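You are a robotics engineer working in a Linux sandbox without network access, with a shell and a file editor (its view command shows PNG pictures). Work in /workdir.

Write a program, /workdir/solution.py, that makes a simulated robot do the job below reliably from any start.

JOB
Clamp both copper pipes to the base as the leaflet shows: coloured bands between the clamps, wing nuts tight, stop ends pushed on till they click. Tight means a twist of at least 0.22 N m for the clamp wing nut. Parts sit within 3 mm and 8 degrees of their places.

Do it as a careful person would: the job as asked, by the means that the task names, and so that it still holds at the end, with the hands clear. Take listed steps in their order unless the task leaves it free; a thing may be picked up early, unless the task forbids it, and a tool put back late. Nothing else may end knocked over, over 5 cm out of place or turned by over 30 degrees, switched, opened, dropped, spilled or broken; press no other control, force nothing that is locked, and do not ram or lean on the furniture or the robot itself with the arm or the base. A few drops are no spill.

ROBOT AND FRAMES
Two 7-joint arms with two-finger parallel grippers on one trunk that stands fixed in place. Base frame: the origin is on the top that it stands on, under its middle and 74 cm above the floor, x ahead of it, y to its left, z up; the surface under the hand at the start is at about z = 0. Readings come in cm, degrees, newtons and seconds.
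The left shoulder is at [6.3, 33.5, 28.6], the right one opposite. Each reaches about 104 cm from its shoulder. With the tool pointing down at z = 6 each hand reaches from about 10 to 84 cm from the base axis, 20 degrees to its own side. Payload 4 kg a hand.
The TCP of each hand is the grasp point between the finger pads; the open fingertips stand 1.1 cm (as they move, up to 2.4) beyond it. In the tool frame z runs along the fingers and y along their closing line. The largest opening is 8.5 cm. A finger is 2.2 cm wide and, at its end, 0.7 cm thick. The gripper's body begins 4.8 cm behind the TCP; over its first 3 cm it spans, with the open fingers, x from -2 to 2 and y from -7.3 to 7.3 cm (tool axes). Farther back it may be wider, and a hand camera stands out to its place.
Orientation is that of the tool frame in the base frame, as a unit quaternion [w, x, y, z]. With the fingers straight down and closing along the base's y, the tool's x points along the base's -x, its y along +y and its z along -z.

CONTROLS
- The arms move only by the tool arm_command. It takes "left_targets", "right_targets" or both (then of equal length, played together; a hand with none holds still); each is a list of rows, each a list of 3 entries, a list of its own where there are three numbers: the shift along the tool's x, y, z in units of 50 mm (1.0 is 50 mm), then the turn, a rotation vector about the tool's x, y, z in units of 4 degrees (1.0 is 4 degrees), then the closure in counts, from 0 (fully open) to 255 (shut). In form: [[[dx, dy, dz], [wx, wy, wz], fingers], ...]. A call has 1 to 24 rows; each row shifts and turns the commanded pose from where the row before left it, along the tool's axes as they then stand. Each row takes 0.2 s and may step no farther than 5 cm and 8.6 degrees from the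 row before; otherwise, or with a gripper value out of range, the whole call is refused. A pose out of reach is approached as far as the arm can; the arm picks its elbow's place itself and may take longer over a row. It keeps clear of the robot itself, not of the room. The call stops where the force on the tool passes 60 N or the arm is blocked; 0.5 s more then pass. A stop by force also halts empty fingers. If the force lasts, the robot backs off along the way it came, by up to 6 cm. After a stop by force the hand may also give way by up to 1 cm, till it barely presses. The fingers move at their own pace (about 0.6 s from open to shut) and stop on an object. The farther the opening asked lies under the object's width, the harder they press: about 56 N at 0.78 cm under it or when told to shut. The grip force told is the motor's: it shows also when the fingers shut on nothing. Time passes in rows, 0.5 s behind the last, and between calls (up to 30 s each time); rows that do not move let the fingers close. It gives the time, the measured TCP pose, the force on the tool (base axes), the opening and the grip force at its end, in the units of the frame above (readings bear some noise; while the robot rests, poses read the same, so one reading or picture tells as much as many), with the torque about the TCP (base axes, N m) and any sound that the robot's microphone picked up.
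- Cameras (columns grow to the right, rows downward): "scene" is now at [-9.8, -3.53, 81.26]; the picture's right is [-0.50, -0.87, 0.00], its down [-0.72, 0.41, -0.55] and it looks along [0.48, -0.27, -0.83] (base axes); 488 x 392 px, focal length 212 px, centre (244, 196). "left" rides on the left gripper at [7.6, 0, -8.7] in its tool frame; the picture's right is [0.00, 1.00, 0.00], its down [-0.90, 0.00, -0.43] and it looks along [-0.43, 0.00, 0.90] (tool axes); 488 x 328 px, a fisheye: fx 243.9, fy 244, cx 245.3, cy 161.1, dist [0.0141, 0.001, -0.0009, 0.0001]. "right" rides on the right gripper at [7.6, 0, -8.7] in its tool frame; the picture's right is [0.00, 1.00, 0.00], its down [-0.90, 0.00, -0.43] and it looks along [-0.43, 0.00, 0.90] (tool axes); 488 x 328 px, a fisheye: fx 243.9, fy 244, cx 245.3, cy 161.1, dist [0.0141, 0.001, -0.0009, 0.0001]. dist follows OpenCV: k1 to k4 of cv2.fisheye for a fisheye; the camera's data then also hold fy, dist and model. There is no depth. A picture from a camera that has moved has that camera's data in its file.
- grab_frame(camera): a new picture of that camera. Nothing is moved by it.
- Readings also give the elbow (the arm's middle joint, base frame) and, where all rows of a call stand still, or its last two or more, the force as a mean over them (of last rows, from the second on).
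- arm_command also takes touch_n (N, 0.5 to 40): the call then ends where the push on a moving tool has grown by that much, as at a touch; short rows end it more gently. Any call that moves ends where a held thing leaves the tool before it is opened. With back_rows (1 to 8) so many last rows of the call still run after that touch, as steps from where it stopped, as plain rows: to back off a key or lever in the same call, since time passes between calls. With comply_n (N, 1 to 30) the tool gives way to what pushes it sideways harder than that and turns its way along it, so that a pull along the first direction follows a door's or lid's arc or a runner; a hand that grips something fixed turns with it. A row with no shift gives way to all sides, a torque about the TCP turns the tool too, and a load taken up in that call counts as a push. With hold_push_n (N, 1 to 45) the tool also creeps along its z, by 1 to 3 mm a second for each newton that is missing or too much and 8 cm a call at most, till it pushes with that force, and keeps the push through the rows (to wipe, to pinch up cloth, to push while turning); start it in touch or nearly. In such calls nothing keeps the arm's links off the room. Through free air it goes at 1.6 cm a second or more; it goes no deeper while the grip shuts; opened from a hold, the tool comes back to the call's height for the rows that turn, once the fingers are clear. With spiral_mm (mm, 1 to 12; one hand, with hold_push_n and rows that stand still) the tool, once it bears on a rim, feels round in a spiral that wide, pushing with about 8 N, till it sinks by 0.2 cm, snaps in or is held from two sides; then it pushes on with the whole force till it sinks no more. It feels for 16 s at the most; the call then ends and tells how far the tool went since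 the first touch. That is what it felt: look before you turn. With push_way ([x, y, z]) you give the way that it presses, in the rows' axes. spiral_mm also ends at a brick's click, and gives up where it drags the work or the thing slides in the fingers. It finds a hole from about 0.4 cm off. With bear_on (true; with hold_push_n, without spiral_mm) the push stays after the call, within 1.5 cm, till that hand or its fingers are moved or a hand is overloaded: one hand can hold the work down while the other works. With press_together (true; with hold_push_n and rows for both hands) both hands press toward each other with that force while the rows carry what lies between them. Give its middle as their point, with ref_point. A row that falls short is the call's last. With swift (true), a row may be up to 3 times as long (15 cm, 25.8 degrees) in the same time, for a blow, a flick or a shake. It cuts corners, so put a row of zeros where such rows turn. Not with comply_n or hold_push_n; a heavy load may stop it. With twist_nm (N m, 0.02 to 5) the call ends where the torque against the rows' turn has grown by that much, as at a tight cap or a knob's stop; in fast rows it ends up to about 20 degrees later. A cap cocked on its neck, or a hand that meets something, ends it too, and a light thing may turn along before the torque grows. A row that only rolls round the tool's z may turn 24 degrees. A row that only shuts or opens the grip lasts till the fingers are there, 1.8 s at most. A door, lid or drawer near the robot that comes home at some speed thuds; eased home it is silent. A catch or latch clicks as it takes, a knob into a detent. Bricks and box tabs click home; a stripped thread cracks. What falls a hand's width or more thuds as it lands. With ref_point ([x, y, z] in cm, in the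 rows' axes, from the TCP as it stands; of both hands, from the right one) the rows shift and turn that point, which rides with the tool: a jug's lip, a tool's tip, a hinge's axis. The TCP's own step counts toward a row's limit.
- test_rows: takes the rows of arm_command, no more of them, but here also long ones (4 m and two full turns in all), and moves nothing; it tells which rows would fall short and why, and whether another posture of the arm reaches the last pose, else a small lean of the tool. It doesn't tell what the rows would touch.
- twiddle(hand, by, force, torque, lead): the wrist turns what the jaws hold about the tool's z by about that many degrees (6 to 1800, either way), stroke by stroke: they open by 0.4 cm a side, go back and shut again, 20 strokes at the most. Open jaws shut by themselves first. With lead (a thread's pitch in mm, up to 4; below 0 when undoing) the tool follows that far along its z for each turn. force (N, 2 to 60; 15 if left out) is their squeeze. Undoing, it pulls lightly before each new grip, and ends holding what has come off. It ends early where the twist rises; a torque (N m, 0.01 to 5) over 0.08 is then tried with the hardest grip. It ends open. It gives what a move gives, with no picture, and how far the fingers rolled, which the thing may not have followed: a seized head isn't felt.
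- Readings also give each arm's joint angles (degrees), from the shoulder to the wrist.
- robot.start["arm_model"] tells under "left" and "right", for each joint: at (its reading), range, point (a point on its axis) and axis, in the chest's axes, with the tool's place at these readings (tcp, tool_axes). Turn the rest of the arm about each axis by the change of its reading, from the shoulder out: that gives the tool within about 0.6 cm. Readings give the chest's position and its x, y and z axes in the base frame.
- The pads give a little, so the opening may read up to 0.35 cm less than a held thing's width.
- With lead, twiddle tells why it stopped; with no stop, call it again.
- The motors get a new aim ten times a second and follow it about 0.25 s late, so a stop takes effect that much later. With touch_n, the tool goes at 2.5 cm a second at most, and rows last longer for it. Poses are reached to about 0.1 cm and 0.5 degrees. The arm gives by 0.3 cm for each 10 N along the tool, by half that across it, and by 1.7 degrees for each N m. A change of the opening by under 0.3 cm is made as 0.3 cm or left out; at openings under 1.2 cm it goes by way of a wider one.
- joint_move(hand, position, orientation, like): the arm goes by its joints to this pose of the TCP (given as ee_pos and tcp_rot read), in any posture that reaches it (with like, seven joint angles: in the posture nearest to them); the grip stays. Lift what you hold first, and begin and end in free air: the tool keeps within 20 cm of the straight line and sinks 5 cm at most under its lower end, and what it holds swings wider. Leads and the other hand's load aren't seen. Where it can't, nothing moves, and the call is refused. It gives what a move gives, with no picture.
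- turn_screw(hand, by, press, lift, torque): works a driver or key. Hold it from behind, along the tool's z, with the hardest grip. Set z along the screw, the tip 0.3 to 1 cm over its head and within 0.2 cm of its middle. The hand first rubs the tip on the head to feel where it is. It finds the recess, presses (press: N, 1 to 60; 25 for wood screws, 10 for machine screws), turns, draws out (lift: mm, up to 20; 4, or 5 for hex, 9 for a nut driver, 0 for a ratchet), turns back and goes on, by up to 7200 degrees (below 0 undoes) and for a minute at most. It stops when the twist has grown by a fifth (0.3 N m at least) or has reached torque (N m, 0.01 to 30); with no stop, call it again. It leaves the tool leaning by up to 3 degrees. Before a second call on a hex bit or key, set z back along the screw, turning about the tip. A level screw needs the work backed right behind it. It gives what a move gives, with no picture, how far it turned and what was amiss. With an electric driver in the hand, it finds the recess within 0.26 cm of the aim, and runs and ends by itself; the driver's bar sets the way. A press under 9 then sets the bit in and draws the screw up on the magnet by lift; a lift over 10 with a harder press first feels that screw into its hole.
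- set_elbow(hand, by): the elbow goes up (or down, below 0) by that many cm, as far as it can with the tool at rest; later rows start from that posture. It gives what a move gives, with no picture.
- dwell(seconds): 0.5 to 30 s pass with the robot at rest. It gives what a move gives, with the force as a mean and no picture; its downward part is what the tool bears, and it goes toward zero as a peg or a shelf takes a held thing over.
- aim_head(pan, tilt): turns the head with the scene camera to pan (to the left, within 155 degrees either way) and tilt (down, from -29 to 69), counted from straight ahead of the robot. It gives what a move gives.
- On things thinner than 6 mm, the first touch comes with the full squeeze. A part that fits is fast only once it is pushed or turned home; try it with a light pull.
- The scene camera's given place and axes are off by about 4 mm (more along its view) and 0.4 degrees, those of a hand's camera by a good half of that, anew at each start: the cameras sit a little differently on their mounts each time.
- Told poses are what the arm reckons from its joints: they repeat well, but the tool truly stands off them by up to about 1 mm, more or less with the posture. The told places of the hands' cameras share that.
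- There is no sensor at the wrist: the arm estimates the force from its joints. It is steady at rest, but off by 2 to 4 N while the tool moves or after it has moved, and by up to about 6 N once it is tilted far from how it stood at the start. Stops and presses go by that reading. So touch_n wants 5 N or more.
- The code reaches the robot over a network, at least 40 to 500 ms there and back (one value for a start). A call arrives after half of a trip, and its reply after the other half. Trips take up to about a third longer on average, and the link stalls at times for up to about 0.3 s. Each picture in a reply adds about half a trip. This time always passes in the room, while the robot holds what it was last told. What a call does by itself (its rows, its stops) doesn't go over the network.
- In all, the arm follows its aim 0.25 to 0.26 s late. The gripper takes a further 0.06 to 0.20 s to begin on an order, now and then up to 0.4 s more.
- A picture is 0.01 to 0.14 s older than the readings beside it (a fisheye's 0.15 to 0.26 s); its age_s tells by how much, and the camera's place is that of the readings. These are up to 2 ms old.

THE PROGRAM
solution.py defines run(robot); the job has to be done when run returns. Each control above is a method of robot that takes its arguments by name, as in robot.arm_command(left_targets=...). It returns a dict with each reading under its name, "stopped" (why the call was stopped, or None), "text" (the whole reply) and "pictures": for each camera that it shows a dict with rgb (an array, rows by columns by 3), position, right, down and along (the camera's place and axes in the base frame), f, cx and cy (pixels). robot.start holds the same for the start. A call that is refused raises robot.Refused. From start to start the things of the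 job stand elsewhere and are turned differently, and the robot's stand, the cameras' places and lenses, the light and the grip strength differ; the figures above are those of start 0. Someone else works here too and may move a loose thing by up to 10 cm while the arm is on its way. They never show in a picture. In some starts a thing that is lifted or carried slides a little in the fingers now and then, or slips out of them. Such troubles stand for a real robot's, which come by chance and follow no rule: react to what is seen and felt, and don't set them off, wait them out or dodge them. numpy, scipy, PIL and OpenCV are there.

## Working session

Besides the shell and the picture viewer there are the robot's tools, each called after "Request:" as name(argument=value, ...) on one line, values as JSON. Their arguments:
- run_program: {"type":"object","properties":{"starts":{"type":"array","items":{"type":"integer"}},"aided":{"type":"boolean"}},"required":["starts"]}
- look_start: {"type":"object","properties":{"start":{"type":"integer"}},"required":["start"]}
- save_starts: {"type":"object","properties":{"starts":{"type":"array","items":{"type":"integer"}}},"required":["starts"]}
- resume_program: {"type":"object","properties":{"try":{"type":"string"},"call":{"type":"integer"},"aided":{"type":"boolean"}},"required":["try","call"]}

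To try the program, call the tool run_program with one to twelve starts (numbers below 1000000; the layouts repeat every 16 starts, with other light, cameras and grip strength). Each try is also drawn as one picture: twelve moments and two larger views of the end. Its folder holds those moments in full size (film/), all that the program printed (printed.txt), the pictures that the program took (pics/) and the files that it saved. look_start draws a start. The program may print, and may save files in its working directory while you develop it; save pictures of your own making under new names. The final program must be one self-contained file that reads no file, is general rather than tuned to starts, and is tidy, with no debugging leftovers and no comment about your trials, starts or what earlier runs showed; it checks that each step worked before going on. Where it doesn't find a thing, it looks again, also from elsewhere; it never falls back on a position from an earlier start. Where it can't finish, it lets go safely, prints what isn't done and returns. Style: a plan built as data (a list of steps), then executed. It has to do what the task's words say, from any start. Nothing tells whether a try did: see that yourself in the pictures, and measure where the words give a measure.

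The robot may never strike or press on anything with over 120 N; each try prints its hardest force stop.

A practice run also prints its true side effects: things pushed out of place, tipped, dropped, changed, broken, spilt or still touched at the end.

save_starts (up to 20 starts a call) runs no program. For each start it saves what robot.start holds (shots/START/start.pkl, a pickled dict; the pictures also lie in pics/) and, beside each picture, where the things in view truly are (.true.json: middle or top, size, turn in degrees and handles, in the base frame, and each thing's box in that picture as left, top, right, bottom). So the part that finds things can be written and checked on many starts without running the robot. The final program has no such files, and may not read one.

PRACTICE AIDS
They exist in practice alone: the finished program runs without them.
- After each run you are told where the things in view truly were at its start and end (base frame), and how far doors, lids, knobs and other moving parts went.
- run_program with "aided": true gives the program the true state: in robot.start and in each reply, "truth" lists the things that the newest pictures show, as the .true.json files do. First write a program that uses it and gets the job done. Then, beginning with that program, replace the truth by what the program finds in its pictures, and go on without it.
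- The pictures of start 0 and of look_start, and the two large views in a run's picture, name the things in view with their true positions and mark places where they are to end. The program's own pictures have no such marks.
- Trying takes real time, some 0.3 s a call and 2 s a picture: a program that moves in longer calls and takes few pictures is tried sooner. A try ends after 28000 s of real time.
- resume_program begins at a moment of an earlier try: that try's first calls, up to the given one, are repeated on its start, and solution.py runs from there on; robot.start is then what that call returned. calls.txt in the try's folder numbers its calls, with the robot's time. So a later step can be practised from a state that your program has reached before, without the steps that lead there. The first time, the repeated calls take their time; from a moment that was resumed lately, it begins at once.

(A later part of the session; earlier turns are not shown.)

```bash
cd /workdir; for f in e7 e8 e10 e11 e12 e13 e14; do echo "### $f"; cat dev/$f.py; done; cat dev/t_cal2.py dev/t_fin3.py
```

```text
### e7
def near(r, name, p):
    L = truth(r, name)
    return min(L, key=lambda t: np.linalg.norm(np.array(t[0])[:len(p)] - p))
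def best(b, h, Ts):
    c = b.ch[h]; out = []
    for T in Ts:
        Q = c.postures(T, (0, -25, 25))
        out.append(min([np.abs(q - b.q(h)).max() + abs(q[2]) + 1e3 * (c.margin(q) < 8 or q[5] < 0) + 1e3 * (clear(b, h, q, 8, b.world)[0] < -.2) for q in Q] + [1e4]))
    return Ts[int(np.argmin(out))]
FLIP = pose((0, 0, 0), turn((0, 0, 180)))
def pick(b, h, T, width, wide, name):
    T = best(b, h, [T, T @ FLIP])
    go(b, h, up(T, 9), [T]); b.grip(h, counts(wide)); b.grab(h, 'pre' + name, .5)
    b.move(h, up(T, 2), tag=''); b.exact(h, T, 2); b.grip(h, counts(width - .7)); b.move(h, up(T, 10))
    return T
def put(b, h, T, P, Q, name, wide, gap):
    S = Q @ np.linalg.inv(P) @ T
    S = best(b, h, [S, Q @ FLIP @ np.linalg.inv(P) @ T] if 'pipe' not in name else [S])
    go(b, h, up(S, gap + 3), [S]); b.move(h, up(S, gap), tag=''); b.exact(h, up(S, gap), 2)
    r = b.grab(h, 'hover' + name); c = near(r, name, Q[:3, 3] + Z * (gap + 1)); print('  hover', c)
    if 'pipe' not in name: b.exact(h, shifted(b.aim[h], np.r_[Q[:2, 3] - c[0][:2], 0]), 2)
    b.move(h, up(b.aim[h], -gap - .4), touch_n=7, step=.4); print('  want z', S[2, 3].round(2))
    b.grab(h, 'down' + name, .5); b.grip(h, counts(wide)); b.move(h, up(b.pose(h), 9), tag=''); print('  put', near(b.grab(h, 'after' + name, .5), name, Q[:3, 3] + Z))
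def flat(x, y, z, yaw): return pose((x, y, z), turn((0, 0, yaw)))
def run(robot):
    b = setup(robot)
    for h in ('left', 'right'):
        T = b.pose(h); b.move(h, pose([38, T[1, 3], 32], DOWN), tag='')
    def slab(h, x, y, yaw, Y0, z, name, L, tilt=0):
        c, s = cs(tilt); u = az(yaw)
        T = pick(b, h, tool([x, y, (.35 if L < 7 else .2) + 1.0 * abs(s) * .8], -Z * c - u * s, u, L), L, min(8.5, L + 1.4), name)
        put(b, h, T, flat(x, y, 0, yaw), flat(33, Y0, z, 90), name, min(8.5, L + 1), 6.2 - z)
    def pipe(h, x, y, yaw, sign, X0, name):
        p = np.array([x, y, 0]) + sign * 2.1 * az(yaw)
        T = pick(b, h, tool(p + Z * 1.35, -Z, az(yaw), 2.2), 2.2, 4, name)
        put(b, h, T, flat(p[0], p[1], 1.9, yaw), flat(X0, -18, 2.65, -90), name, 2.8, 4.5)
    park = lambda h: go(b, h, PARK[h])
    park('right')
    slab('left', 12.1, -13.3, 170, -12, .8, 'shell', 6.7); park('left')
    slab('right', 33.4, -55, -123, -24, .8, 'shell', 6.7)
    pipe('right', 45.6, -2.4, -96, 1, 31.15, 'red banded pipe')
    pipe('right', 47.8, -38, -110, -1, 34.85, 'blue banded pipe')
    slab('right', 15.3, -42.8, -63, -24, 2.7, 'shell', 6.7, 25); park('right')
    slab('left', 21.2, 11.6, -66, -12, 2.7, 'shell', 6.7)
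    slab('left', 28.6, 2.2, -2, -12, 3.75, 'plate', 7.5)
    slab('left', 20.8, -18.2, 31, -24, 3.75, 'plate', 7.5)
    b.save()
### e8
def run(robot):
    b = setup(robot); h = 'left'
    x, y, yaw = 20.7, -18.8, 41
    T = pick(b, h, tool([x, y, .2], -Z, az(yaw), 7.5), 7.5, 8.5, 'plate')
    put(b, h, T, flat(x, y, 0, yaw), flat(33, -24, 3.75, 90), 'plate', 8.5, 2.45)
    C = np.array([34.5, 6.7, 0]); u = az(-60)
    T = tool(C - u * .35 + Z * .1, -Z, u, 3.9)
    go(b, h, up(T, 9), [T]); b.grip(h, counts(5.2)); b.move(h, up(T, 1)); b.exact(h, T, 2); b.grip(h, counts(3.2))
    b.move(h, up(T, 3)); u = az(-133); C = np.array([36, 12, 0]); T = tool(C - u * .35 + Z * .1, -Z, u, 3.9)
    b.move(h, up(T, 3)); b.move(h, T); b.grip(h, counts(5.2)); b.move(h, up(T, 8))
    cen, yaw, tilt = near(b.grab(h), 'nut', C); C = np.array([cen[0], cen[1], 0]); u = az(yaw + 90)
    c, s = cs(40); z = -Z * c + u * s; x = -u * c - Z * s
    T = tool(C - u * .45 + Z * .12 - x, z, x, 3.9)
    go(b, h, up(T, 8), [T]); b.move(h, up(T, 1)); b.exact(h, T, 2); b.grip(h, counts(3.2)); b.move(h, up(T, 10))
    c, s = cs(53); T2 = tool(C + Z * 1.0, -Z * c + u * s, u * c + Z * s, 3.9)
    go(b, h, up(T2, 10), [T2]); b.move(h, up(T2, .7)); b.move(h, up(T2, -.6), touch_n=5, step=.2); b.grip(h, counts(5.2)); b.move(h, up(T2, 8))
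    cen, yaw, tilt = near(b.grab(h, 'up'), 'nut', C); print(cen, yaw, tilt)
    T = pick(b, h, tool([cen[0], cen[1], .5], -Z, az(yaw + 90), 3.9), 3.9, 5.2, 'nut')
    S = tool([33, -12.05, 6.1], -Z, az(90), 3.9)
    go(b, h, up(S, 4), [S]); b.move(h, up(S, .6)); b.exact(h, up(S, .6), 2); r = b.grab(h, 'hovernut'); show(r, 'nut', 'base')
    cen = near(r, 'nut', [33, -12, 7])[0]
    b.exact(h, shifted(b.aim[h], [33 - cen[0], -12 - cen[1], 0]), 2)
    b.move(h, up(b.aim[h], -1.6), touch_n=6, step=.1); show(b.grab(h, 'downnut'), 'nut', 'base')
    b.save()
### e10
def run(robot):
    b = setup(robot); h = 'left'; b.g[h] = G = counts(3.0); O = counts(5.2)
    def rows(deg, n, g, dz=0): return [[[0, 0, dz / n / 5], [0, 0, deg / n / 4], g]] * n
    def call(tag, R, **k):
        b.call('arm_command', **{h + '_targets': R}, **k); b.say(h, tag)
    call('push', rows(0, 1, G, .15) + rows(0, 1, G))
    call('first', rows(90, 8, G, .03))
    for k in range(13):
        call('turn%d' % k, rows(180, 12, G, .0625), twist_nm=.45)
        stop = b.last['stopped']
        if stop or k > 8: peek(b, 'nut', 'base')
        if stop or k == 12: break
        call('back', rows(0, 1, O) + rows(-180, 10, O) + rows(0, 1, O) + rows(0, 1, G))
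### e11
def run(robot):
    b = setup(robot); h = 'left'; b.g[h] = G = counts(3.0); O = counts(5.2)
    def rows(deg, n, g, dz=0): return [[[0, 0, dz / n / 5], [0, 0, deg / n / 4], g]] * n
    def call(tag, R, **k):
        b.call('arm_command', **{h + '_targets': R}, **k); b.say(h, tag)
    call('back', rows(0, 1, O) + rows(-180, 10, O, -.5) + rows(0, 1, O) + rows(0, 1, G))
    for k in range(3):
        call('turn%d' % k, rows(180, 12, G, .03), twist_nm=.45)
        stop = b.last['stopped']
        peek(b, 'nut', 'base')
        if stop or k == 2: break
        call('back', rows(0, 1, O) + rows(-180, 10, O) + rows(0, 1, O) + rows(0, 1, G))
    for k in range(5):
        call('more', rows(4, 2, G) + rows(0, 3, G)); peek(b, 'nut', 'base')
### e12
def run(robot):
    b = setup(robot); h = 'left'; b.g[h] = G = 255; O = counts(5.2)
    def rows(deg, n, g, dz=0): return [[[0, 0, dz / n / 5], [0, 0, deg / n / 4], g]] * n
    b.call('arm_command', left_targets=rows(0, 1, O) + rows(-90, 8, O, -.1) + rows(0, 1, G)); b.say(h)
    print([b.call('dwell', seconds=.5)['left_ft_torque'][2] for _ in range(2)])
    for k in range(20):
        b.call('arm_command', left_targets=rows(8, 2, G)); heard = b.last.get('heard')
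        M = [b.call('dwell', seconds=.5)['left_ft_torque'][2] for _ in range(2)]
        r = b.grab('scene', wait=0); n = near(r, 'nut', [33, -12]); base = truth(r, 'base')[0]
        print(k, M, b.last['left_wrist_force'], round(turn_of(b.pose(h)[:3, :3] @ DOWN)[2], 1), b.last['left_opening'], n[1], base[1], heard)
        if abs(base[1] + 90) > 12: break
    b.grab(h)
### e13
def run(robot):
    b = setup(robot); h = 'left'; b.g[h] = 255
    b.grip(h, counts(5.2)); b.move(h, up(b.pose(h), 8))
    x, y, yaw = 14.6, -5.9, 73
    T = tool([x, y, .5], -Z, az(yaw), 3.05)
    go(b, h, up(T, 9), [T]); b.grip(h, counts(4.6)); b.grab(h, 'pre'); b.move(h, up(T, 2)); b.exact(h, T, 2); b.grip(h, 255); b.move(h, up(T, 10)); b.grab(h, 'held')
    S = tool([31.13, -1.6 + 1.4 + .6, 2.62 - 1.53 + .5], -Z, Y, 3.05)
    go(b, h, up(S, 8), [S]); b.move(h, S); b.exact(h, S, 2); r = b.grab(h, 'before'); show(r, 'stop', 'red b')
    b.grip('right', counts(.8))
    B = tool([31.13, -30.2 - 1.1 - .5, 1.2], unit(-Z + Y * .3), -Y, 0)
    go(b, 'right', up(B, 8), [B]); b.move('right', B); b.grab('right', 'brace')
    b.move('right', shifted(B, Y * 1.0), step=.1, touch_n=5); show(b.grab('right', 'brace'), 'base', 'red b')
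    for k in range(20):
        b.move(h, shifted(b.aim[h], -Y * .25), still=2, tag=''); r = b.last
        g = b.grab('scene', wait=0)
        print(k, r['left_ee_pos'], r['left_wrist_force'], r['right_wrist_force'][1], near(g, 'stop', [31, -1])[0], truth(g, 'red b')[0][0][1], r.get('heard'), r['stopped'])
        if r['left_wrist_force'][1] > 50 or r['stopped']: break
    b.grab(h, 'after'); b.save()
### e14
def run(robot):
    b = setup(robot); h = 'left'; b.g[h] = 255
    def tell():
        r = b.last; g = b.grab('scene', wait=0)
        print(r['right_wrist_force'], r['right_ee_pos'], truth(g, 'stop')[0], truth(g, 'red b')[0][0][1])
    S = b.aim[h]
    b.move(h, shifted(S, -Y * 5.3), step=.25, still=2); tell()
    b.call('dwell', seconds=.5); b.say(h, 'dwell')
    b.move(h, shifted(S, -Y * 2.9), step=.5); b.grip(h, counts(4.5)); b.move(h, up(b.aim[h], 8)); r = b.grab(h); show(r, 'stop', 'red b')
    c, s = cs(45); e = near(r, 'stop', [31, -2])[0]
    b.grip(h, counts(.6))
    P = tool([e[0], e[1] + 1.4 + .3 + 1.1 * c, 2.2], -Z * c - Y * s, Z, 0)
    go(b, h, up(P, 7), [P]); b.move(h, P); b.grab(h)
    for k in range(6):
        b.move(h, shifted(b.aim[h], -Y * .6), step=.2, still=2); tell()
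        if b.last['stopped'] or b.last['left_wrist_force'][1] > 50: break
    b.grab(h)
import sys; sys.path.insert(0,'dev')
from vis0 import *
import re
def tool(txt,h='left'):
    p=np.array(eval(re.search(h+r'_ee_pos: (.*)',txt).group(1))); q=eval(re.search(h+r'_tcp_rot: (.*)',txt).group(1))
    return p,Rot.from_quat([q[1],q[2],q[3],q[0]]).as_matrix()
def model(g):
    zt,ax,tail,w,hb,hw,tip,za=g; S=[]
    for s in (1,-1):
        S+=[seg([s*(ax+e*w),s*tail,za],[s*(ax+e*w),-s*hb,za],14) for e in(1,-1)]
        S+=[seg([s*(ax+e*hw),-s*hb,za],[s*ax,-s*tip,za],8,.2) for e in(1,-1)]
        S+=[seg([s*(ax-w),s*tail,za],[s*(ax+w),s*tail,za],2,.4)]
        S+=[seg([s*(ax+e*w),-s*hb,za],[s*(ax+e*hw),-s*hb,za],2,.4) for e in(1,-1)]
        S+=[seg([s*5.8,-10,zt],[s*5.8,10,zt],20),seg([-5.8,s*10,zt],[5.8,s*10,zt],12)]
    return cat(S)
G=[0.703,4.768,7.562,0.253,2.416,0.801,7.495,0.804]
B={0:(33,-18),1:(33,22),3:(28,17),6:(33,-18)}
if __name__=='__main__':
  out={}
  for s in B:
    L=pickle.load(open(f'runs/005_start{s}/log.pkl','rb'))
    for h in ('left','right'):
        l=[a for a in L if a[1]==h]; V=[View(a[2]) for a in l[2:7]]; n=len(V)
        X0,T=model(G); x=np.zeros(12)
        def world(y): return X0@rv(y[9:12]).T+[B[s][0],B[s][1],0]+y[6:9]
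        for it,rng in enumerate((8,6,4,3,2,1.5)):
            M=[v.set(x[:6]).edges(world(x),T,rng) for v in V]
            def res(y):
                X=world(y); r=[]
                for v,(q,nn,ok) in zip(V,M):
                    d=((v.set(y[:6]).proj(X)-q)*nn).sum(1)[ok]/(.12*rng); r.append(np.sign(d)*np.sqrt(2*np.log1p(d*d/2)))
                return np.concatenate(r+[y[6:9]/[.3,.3,.01],y[9:12]/[.3,.3,.01]])
            sol=least_squares(res,x,max_nfev=12); x=sol.x
        p,R=tool(l[2][3],h); v=V[0]
        print(s,h,np.round(x,3),np.round(np.median(np.abs(sol.fun))*.12*rng,3),np.round(R.T@(v.p0-p),3))
        out[s,h]=x
  pickle.dump(out,open('dev/cal2.pkl','wb'))
import sys; sys.path.insert(0,'dev')
from t_fin2 import *
g=[0,.745,.972,.029]
X,T=fmodel(g,8.52,.898)
for s in B:
    L=pickle.load(open(f'runs/005_start{s}/log.pkl','rb'))
    for h in ('left','right'):
        l=[a for a in L if a[1]==h]; v=handview([a[2] for a in l[:3]]); x=np.zeros(6)
        for rng in (12,8,4,2,1.5):
            q,nn,ok=v.set(x).edges(X,T,rng)
            def res(y):
                e=((v.set(y).proj(X)-q)*nn).sum(1)[ok]/(.2*rng); return np.r_[np.sign(e)*np.sqrt(2*np.log1p(e*e/2)),(y-[0,0,0,.3,-.1,0])/[.15,.15,.4,.25,.25,.25]]
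            x=least_squares(res,x).x
        ref=C[s,h,0][:6]; P=np.array([[0,0,1.],[0,0,6],[0,0,11],[0,0,30]]); uv=v.set(ref).proj(P); v.set(x); d=v.rays(uv); Q=v.p+d*((P[:,2]-v.p[2])/d[:,2])[:,None]
        print(s,h[0],np.round(x,2),np.round(x-ref,2),np.round((Q-P)[:,:2],2).tolist())
```

View /workdir/start0/pics/000_scene.png

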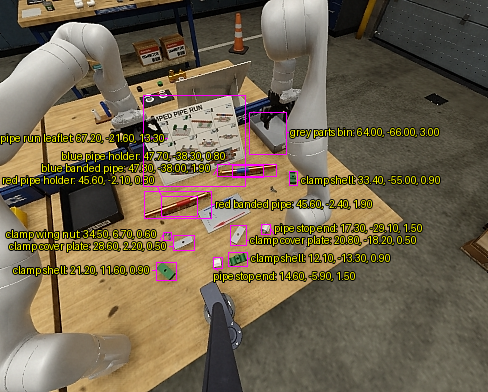

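```bash
cd /workdir; ls shots/0 shots/0/pics shots/2 shots/2/pics; python3 -c "
import json
for t in json.load(open('shots/0/pics/000_scene.true.json')) if isinstance(json.load(open('shots/0/pics/000_scene.true.json')),list) else [json.load(open('shots/0/pics/000_scene.true.json'))]: print(t)
" | cut -c1-3000; cat mont.py up.py crop.py
```

```text
shots/0:
pics
start.pkl

shots/0/pics:
000_left.json
000_left.png
000_left.true.json
000_right.json
000_right.png
000_right.true.json
000_scene.json
000_scene.png
000_scene.true.json

shots/2:
pics
start.pkl

shots/2/pics:
000_left.json
000_left.png
000_right.json
000_right.png
000_scene.json
000_scene.png
{'time_s': 0.0, 'things': [{'name': 'clamp shell', 'centre': [12.1, -13.3, 0.9], 'size': [3.0, 6.7, 1.8], 'yaw': 170.0, 'tilt': 0, 'foot_top_z': [0.0, 1.8], 'box': [228, 252, 247, 266]}, {'name': 'clamp shell', 'centre': [21.2, 11.6, 0.9], 'size': [3.0, 6.7, 1.8], 'yaw': -66.0, 'tilt': 180, 'foot_top_z': [0.0, 1.8], 'box': [156, 262, 176, 280]}, {'name': 'clamp cover plate', 'centre': [28.6, 2.2, 0.5], 'size': [3.0, 7.5, 1.0], 'yaw': -2.0, 'tilt': 0, 'foot_top_z': [0.0, 1.1], 'box': [173, 235, 194, 250]}, {'name': 'clamp shell', 'centre': [33.4, -55.0, 0.9], 'size': [3.0, 6.7, 1.8], 'yaw': -123.0, 'tilt': 0, 'foot_top_z': [0.0, 1.8], 'box': [289, 171, 297, 185]}, {'name': 'clamp shell', 'centre': [15.3, -42.8, 0.9], 'size': [3.0, 6.7, 1.8], 'yaw': -63.0, 'tilt': 180, 'foot_top_z': [0.0, 1.8]}, {'name': 'clamp cover plate', 'centre': [20.8, -18.2, 0.5], 'size': [3.0, 7.5, 1.0], 'yaw': 31.0, 'tilt': 0, 'foot_top_z': [0.0, 1.1], 'box': [230, 225, 246, 245]}, {'name': 'red banded pipe', 'centre': [45.6, -2.4, 1.9], 'size': [2.5, 2.9, 28.6], 'yaw': -96.0, 'tilt': 90, 'foot_top_z': [0.6, 3.1], 'box': [144, 191, 211, 218]}, {'name':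 'blue banded pipe', 'centre': [47.8, -38.0, 1.9], 'size': [2.5, 2.9, 28.6], 'yaw': -110.0, 'tilt': 90, 'foot_top_z': [0.6, 3.1], 'box': [217, 164, 276, 176]}, {'name': 'clamp wing nut', 'centre': [34.5, 6.7, 0.6], 'size': [3.9, 1.6, 2.2], 'yaw': -150.0, 'tilt': 113, 'foot_top_z': [-0.5, 1.8], 'box': [163, 232, 171, 240]}, {'name': 'clamp wing nut', 'centre': [32.3, -43.1, 0.6], 'size': [3.9, 1.6, 2.2], 'yaw': 5.0, 'tilt': 113, 'foot_top_z': [-0.5, 1.8]}, {'name': 'pipe stop end', 'centre': [14.6, -5.9, 1.5], 'size': [3.0, 3.0, 2.8], 'yaw': 73.0, 'tilt': 90, 'foot_top_z': [0.0, 3.1], 'box': [213, 257, 222, 268]}, {'name': 'pipe stop end', 'centre': [17.3, -29.1, 1.5], 'size': [3.0, 3.0, 2.8], 'yaw': 124.0, 'tilt': 90, 'foot_top_z': [0.0, 3.1], 'box': [261, 224, 270, 234]}, {'name': 'blue pipe holder', 'centre': [47.7, -38.3, 0.8], 'size': [15.0, 4.4, 1.6], 'yaw': -110.0, 'tilt': 0, 'foot_top_z': [0.0, 1.6], 'box': [232, 165, 263, 177]}, {'name': 'red pipe holder', 'centre': [45.6, -2.1, 0.8], 'size': [15.0, 4.4, 1.6], 'yaw': -96.0, 'tilt': 0, 'foot_top_z': [0.0, 1.6], 'box': [161, 196, 197, 216]}, {'name': 'grey parts bin', 'centre': [64.0, -66.0, 3.0], 'size': [20.0, 26.0, 6.0], 'yaw': -90.0, 'tilt': 0, 'foot_top_z': [0.0, 6.0], 'box': [249, 112, 286, 154]}, {'name': 'pipe run leaflet', 'centre': [67.2, -21.6, 13.3], 'size': [42.0, 19.3, 26.5], 'yaw': -94.0, 'tilt': 0, 'foot_top_z': [0.0, 26.5], 'box': [143, 95, 245, 186]}]}
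import sys, cv2, numpy as np
# mont.py out cols scale rot180 files...
out,cols,sc,rot=sys.argv[1],int(sys.argv[2]),float(sys.argv[3]),int(sys.argv[4])
ims=[]
for f in sys.argv[5:]:
    im=cv2.imread(f)
    if rot and 'scene' not in f: im=im[::-1,::-1]
    im=cv2.resize(im,(int(488*sc),int(328*sc)),interpolation=cv2.INTER_CUBIC if sc>1 else cv2.INTER_AREA)
    cv2.putText(im,f.split('/')[-1][:-4],(4,14),0,0.5,(0,255,255),1)
    ims.append(im)
while len(ims)%cols: ims.append(ims[0]*0)
cv2.imwrite(out,np.vstack([np.hstack(ims[i:i+cols]) for i in range(0,len(ims),cols)]))
import sys, cv2
# up.py in out scale [x0 y0 x1 y1]
im=cv2.imread(sys.argv[1]); s=float(sys.argv[3])
if len(sys.argv)>4:
    x0,y0,x1,y1=map(int,sys.argv[4:8]); im=im[y0:y1,x0:x1]
cv2.imwrite(sys.argv[2],cv2.resize(im,None,fx=s,fy=s,interpolation=cv2.INTER_CUBIC))
import sys, cv2, numpy as np
# crop.py out cols scale  file:x0,y0,w,h ...   (coords in the 180-rotated picture for hand cams)
out,cols,sc=sys.argv[1],int(sys.argv[2]),float(sys.argv[3])
ims=[]
for a in sys.argv[4:]:
    f,b=a.split(':'); x,y,w,h=map(int,b.split(','))
    im=cv2.imread(f)
    if 'scene' not in f and 'film' not in f: im=im[::-1,::-1]
    im=np.pad(im,((0,400),(0,400),(0,0)))[y:y+h,x:x+w]
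    ims.append(cv2.resize(im,None,fx=sc,fy=sc,interpolation=cv2.INTER_CUBIC))
H=max(i.shape[0] for i in ims);W=max(i.shape[1] for i in ims)
ims=[np.pad(i,((0,H-i.shape[0]),(0,W-i.shape[1]),(0,0))) for i in ims]
while len(ims)%cols: ims.append(ims[0]*0)
cv2.imwrite(out,np.vstack([np.hstack(ims[i:i+cols]) for i in range(0,len(ims),cols)]))
```

```bash
cd /workdir; ls runs/012_start0/pics | head -50 | tr '\n' ' '; echo; ls runs/005_start1/pics | tr '\n' ' '; echo; ls runs/013_start0/pics | tr '\n' ' '; ls runs/021_start0/pics | tr '\n' ' '; cat dev/e4.py; python3 - <<'E'
import pickle
L=pickle.load(open('runs/012_start0/log.pkl','rb'))
print([(l[0],l[1]) for l in L])
E
```

```text
000_left.json 000_left.png 000_right.json 000_right.png 000_scene.json 000_scene.png 009_left.json 009_left.png 022_left.json 022_left.png 027_left.json 027_left.png 031_left.json 031_left.png 037_right.json 037_right.png 050_right.json 050_right.png 056_right.json 056_right.png 060_right.json 060_right.png 065_right.json 065_right.png 076_right.json 076_right.png 080_right.json 080_right.png 085_right.json 085_right.png 089_right.json 089_right.png 100_right.json 100_right.png 104_right.json 104_right.png 108_right.json 108_right.png 113_right.json 113_right.png 124_right.json 124_right.png 128_right.json 128_right.png 133_right.json 133_right.png 139_left.json 139_left.png 151_left.json 151_left.png 
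000_left.json 000_left.png 000_right.json 000_right.png 000_scene.json 000_scene.png 006_scene.json 006_scene.png 010_left.json 010_left.png 012_left.json 012_left.png 014_left.json 014_left.png 018_left.json 018_left.png 022_left.json 022_left.png 026_left.json 026_left.png 030_left.json 030_left.png 033_left.json 033_left.png 037_left.json 037_left.png 046_right.json 046_right.png 048_right.json 048_right.png 050_right.json 050_right.png 054_right.json 054_right.png 058_right.json 058_right.png 062_right.json 062_right.png 066_right.json 066_right.png 069_right.json 069_right.png 072_right.json 072_right.png 
218_left.json 218_left.png 232_left.json 232_left.png 237_left.json 237_left.png 241_left.json 241_left.png 256_left.json 256_left.png 272_left.json 272_left.png 277_left.json 277_left.png 289_left.json 289_left.png 294_left.json 294_left.png 372_left.json 372_left.png 378_left.json 378_left.png 384_left.json 384_left.png 389_right.json 389_right.png 392_right.json 392_right.png 394_scene.json 394_scene.png 396_scene.json 396_scene.png 398_scene.json 398_scene.png 400_scene.json 400_scene.png 402_scene.json 402_scene.png 404_scene.json 404_scene.png 406_scene.json 406_scene.png 408_scene.json 408_scene.png 410_scene.json 410_scene.png 412_scene.json 412_scene.png 414_scene.json 414_scene.png 416_scene.json 416_scene.png 418_scene.json 418_scene.png 420_scene.json 420_scene.png 422_scene.json 422_scene.png 424_scene.json 424_scene.png 426_scene.json 426_scene.png 428_scene.json 428_scene.png 430_scene.json 430_scene.png 432_scene.json 432_scene.png 434_left.json 434_left.png def run(robot):
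    b = setup(robot)
    for h in ('left', 'right'):
        T = b.pose(h); b.move(h, pose([38, T[1, 3], 32], DOWN), tag='')
    h = 'left'
    C = np.array([34.5, 6.7, 0]); u = az(-60)
    T = tool(C - u * .35 + Z * .1, -Z, u, 3.9)
    go(b, h, up(T, 8), [T]); b.grip(h, counts(5.2)); show(b.grab(h), 'nut')
    spy(b, 'right', [35,9,2], 115, 18, 30)
    b.move(h, up(T, 1)); b.exact(h, T); b.grab('right')
    b.grip(h, counts(3.3)); show(b.grab(h), 'nut'); b.grab('right')
    b.move(h, up(T, 3)); u = az(-133); C = np.array([36, 12, 0]); T = tool(C - u * .35 + Z * .1, -Z, u, 3.9)
    b.move(h, up(T, 3)); show(b.grab(h), 'nut'); b.move(h, T); b.grip(h, counts(5.2)); b.move(h, up(T, 8))
    r = b.grab(h); show(r, 'nut')
    for cen, yaw, tilt in truth(r, 'nut'):
        if cen[1] > 0: C = np.array([cen[0], cen[1], 0]); u = az(yaw + 90)
    c, s = cs(40)
    z = -Z * c + u * s; x = -u * c - Z * s
    K = C - u * .45 + Z * .12
    T = tool(K - x * 1.0, z, x, 3.9)
    go(b, h, up(T, 8), [T]); show(b.grab(h), 'nut')
    b.move(h, up(T, 1)); b.exact(h, T); show(b.grab(h), 'nut'); b.grab('right')
    b.grip(h, counts(3.3)); show(b.grab(h), 'nut'); b.grab('right')
    b.move(h, up(T, 10)); show(b.grab(h), 'nut'); b.grab('right')
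    c, s = cs(53); z2 = -Z * c + u * s; x2 = u * c + Z * s
    T2 = tool(C + Z * 1.0, z2, x2, 3.9)
    go(b, h, up(T2, 10), [T2]); show(b.grab(h), 'nut'); b.grab('right')
    b.move(h, up(T2, 1)); b.move(h, up(T2, -.6), touch_n=5, step=.2); show(b.grab(h), 'nut'); b.grab('right')
    b.grip(h, counts(5.2)); show(b.grab(h), 'nut'); b.grab('right')
    b.move(h, up(T2, 8)); show(b.grab(h), 'nut'); b.grab('right')
    b.save()
[('preshell', 'left'), ('hovershell', 'left'), ('downshell', 'left'), ('aftershell', 'left'), ('preshell', 'right'), ('hovershell', 'right'), ('downshell', 'right'), ('aftershell', 'right'), ('prered banded pipe', 'right'), ('hoverred banded pipe', 'right'), ('downred banded pipe', 'right'), ('afterred banded pipe', 'right'), ('preblue banded pipe', 'right'), ('hoverblue banded pipe', 'right'), ('downblue banded pipe', 'right'), ('afterblue banded pipe', 'right'), ('preshell', 'right'), ('hovershell', 'right'), ('downshell', 'right'), ('aftershell', 'right'), ('preshell', 'left'), ('hovershell', 'left'), ('downshell', 'left'), ('aftershell', 'left'), ('preplate', 'left'), ('hoverplate', 'left'), ('downplate', 'left'), ('afterplate', 'left'), ('preplate', 'left'), ('hoverplate', 'left'), ('downplate', 'left'), ('afterplate', 'left')]
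```

```bash
cd /workdir; python3 - <<'E'
import pickle, cv2, numpy as np
L=pickle.load(open('runs/012_start0/log.pkl','rb'))
idx=[0,1,3,8,9,11,20,21,23,24,25,27]
ims=[L[i][2]['rgb'][::-1,::-1,::-1] for i in idx]
cv2.imwrite('v/a.png',np.vstack([np.hstack(ims[i:i+3]) for i in range(0,12,3)]))
E
python3 mont.py v/b.png 3 1 1 runs/005_start1/pics/0{10,18,26,30,33,37}_left.png runs/005_start3/pics/0*_right.png
```

```text
(no output)
```

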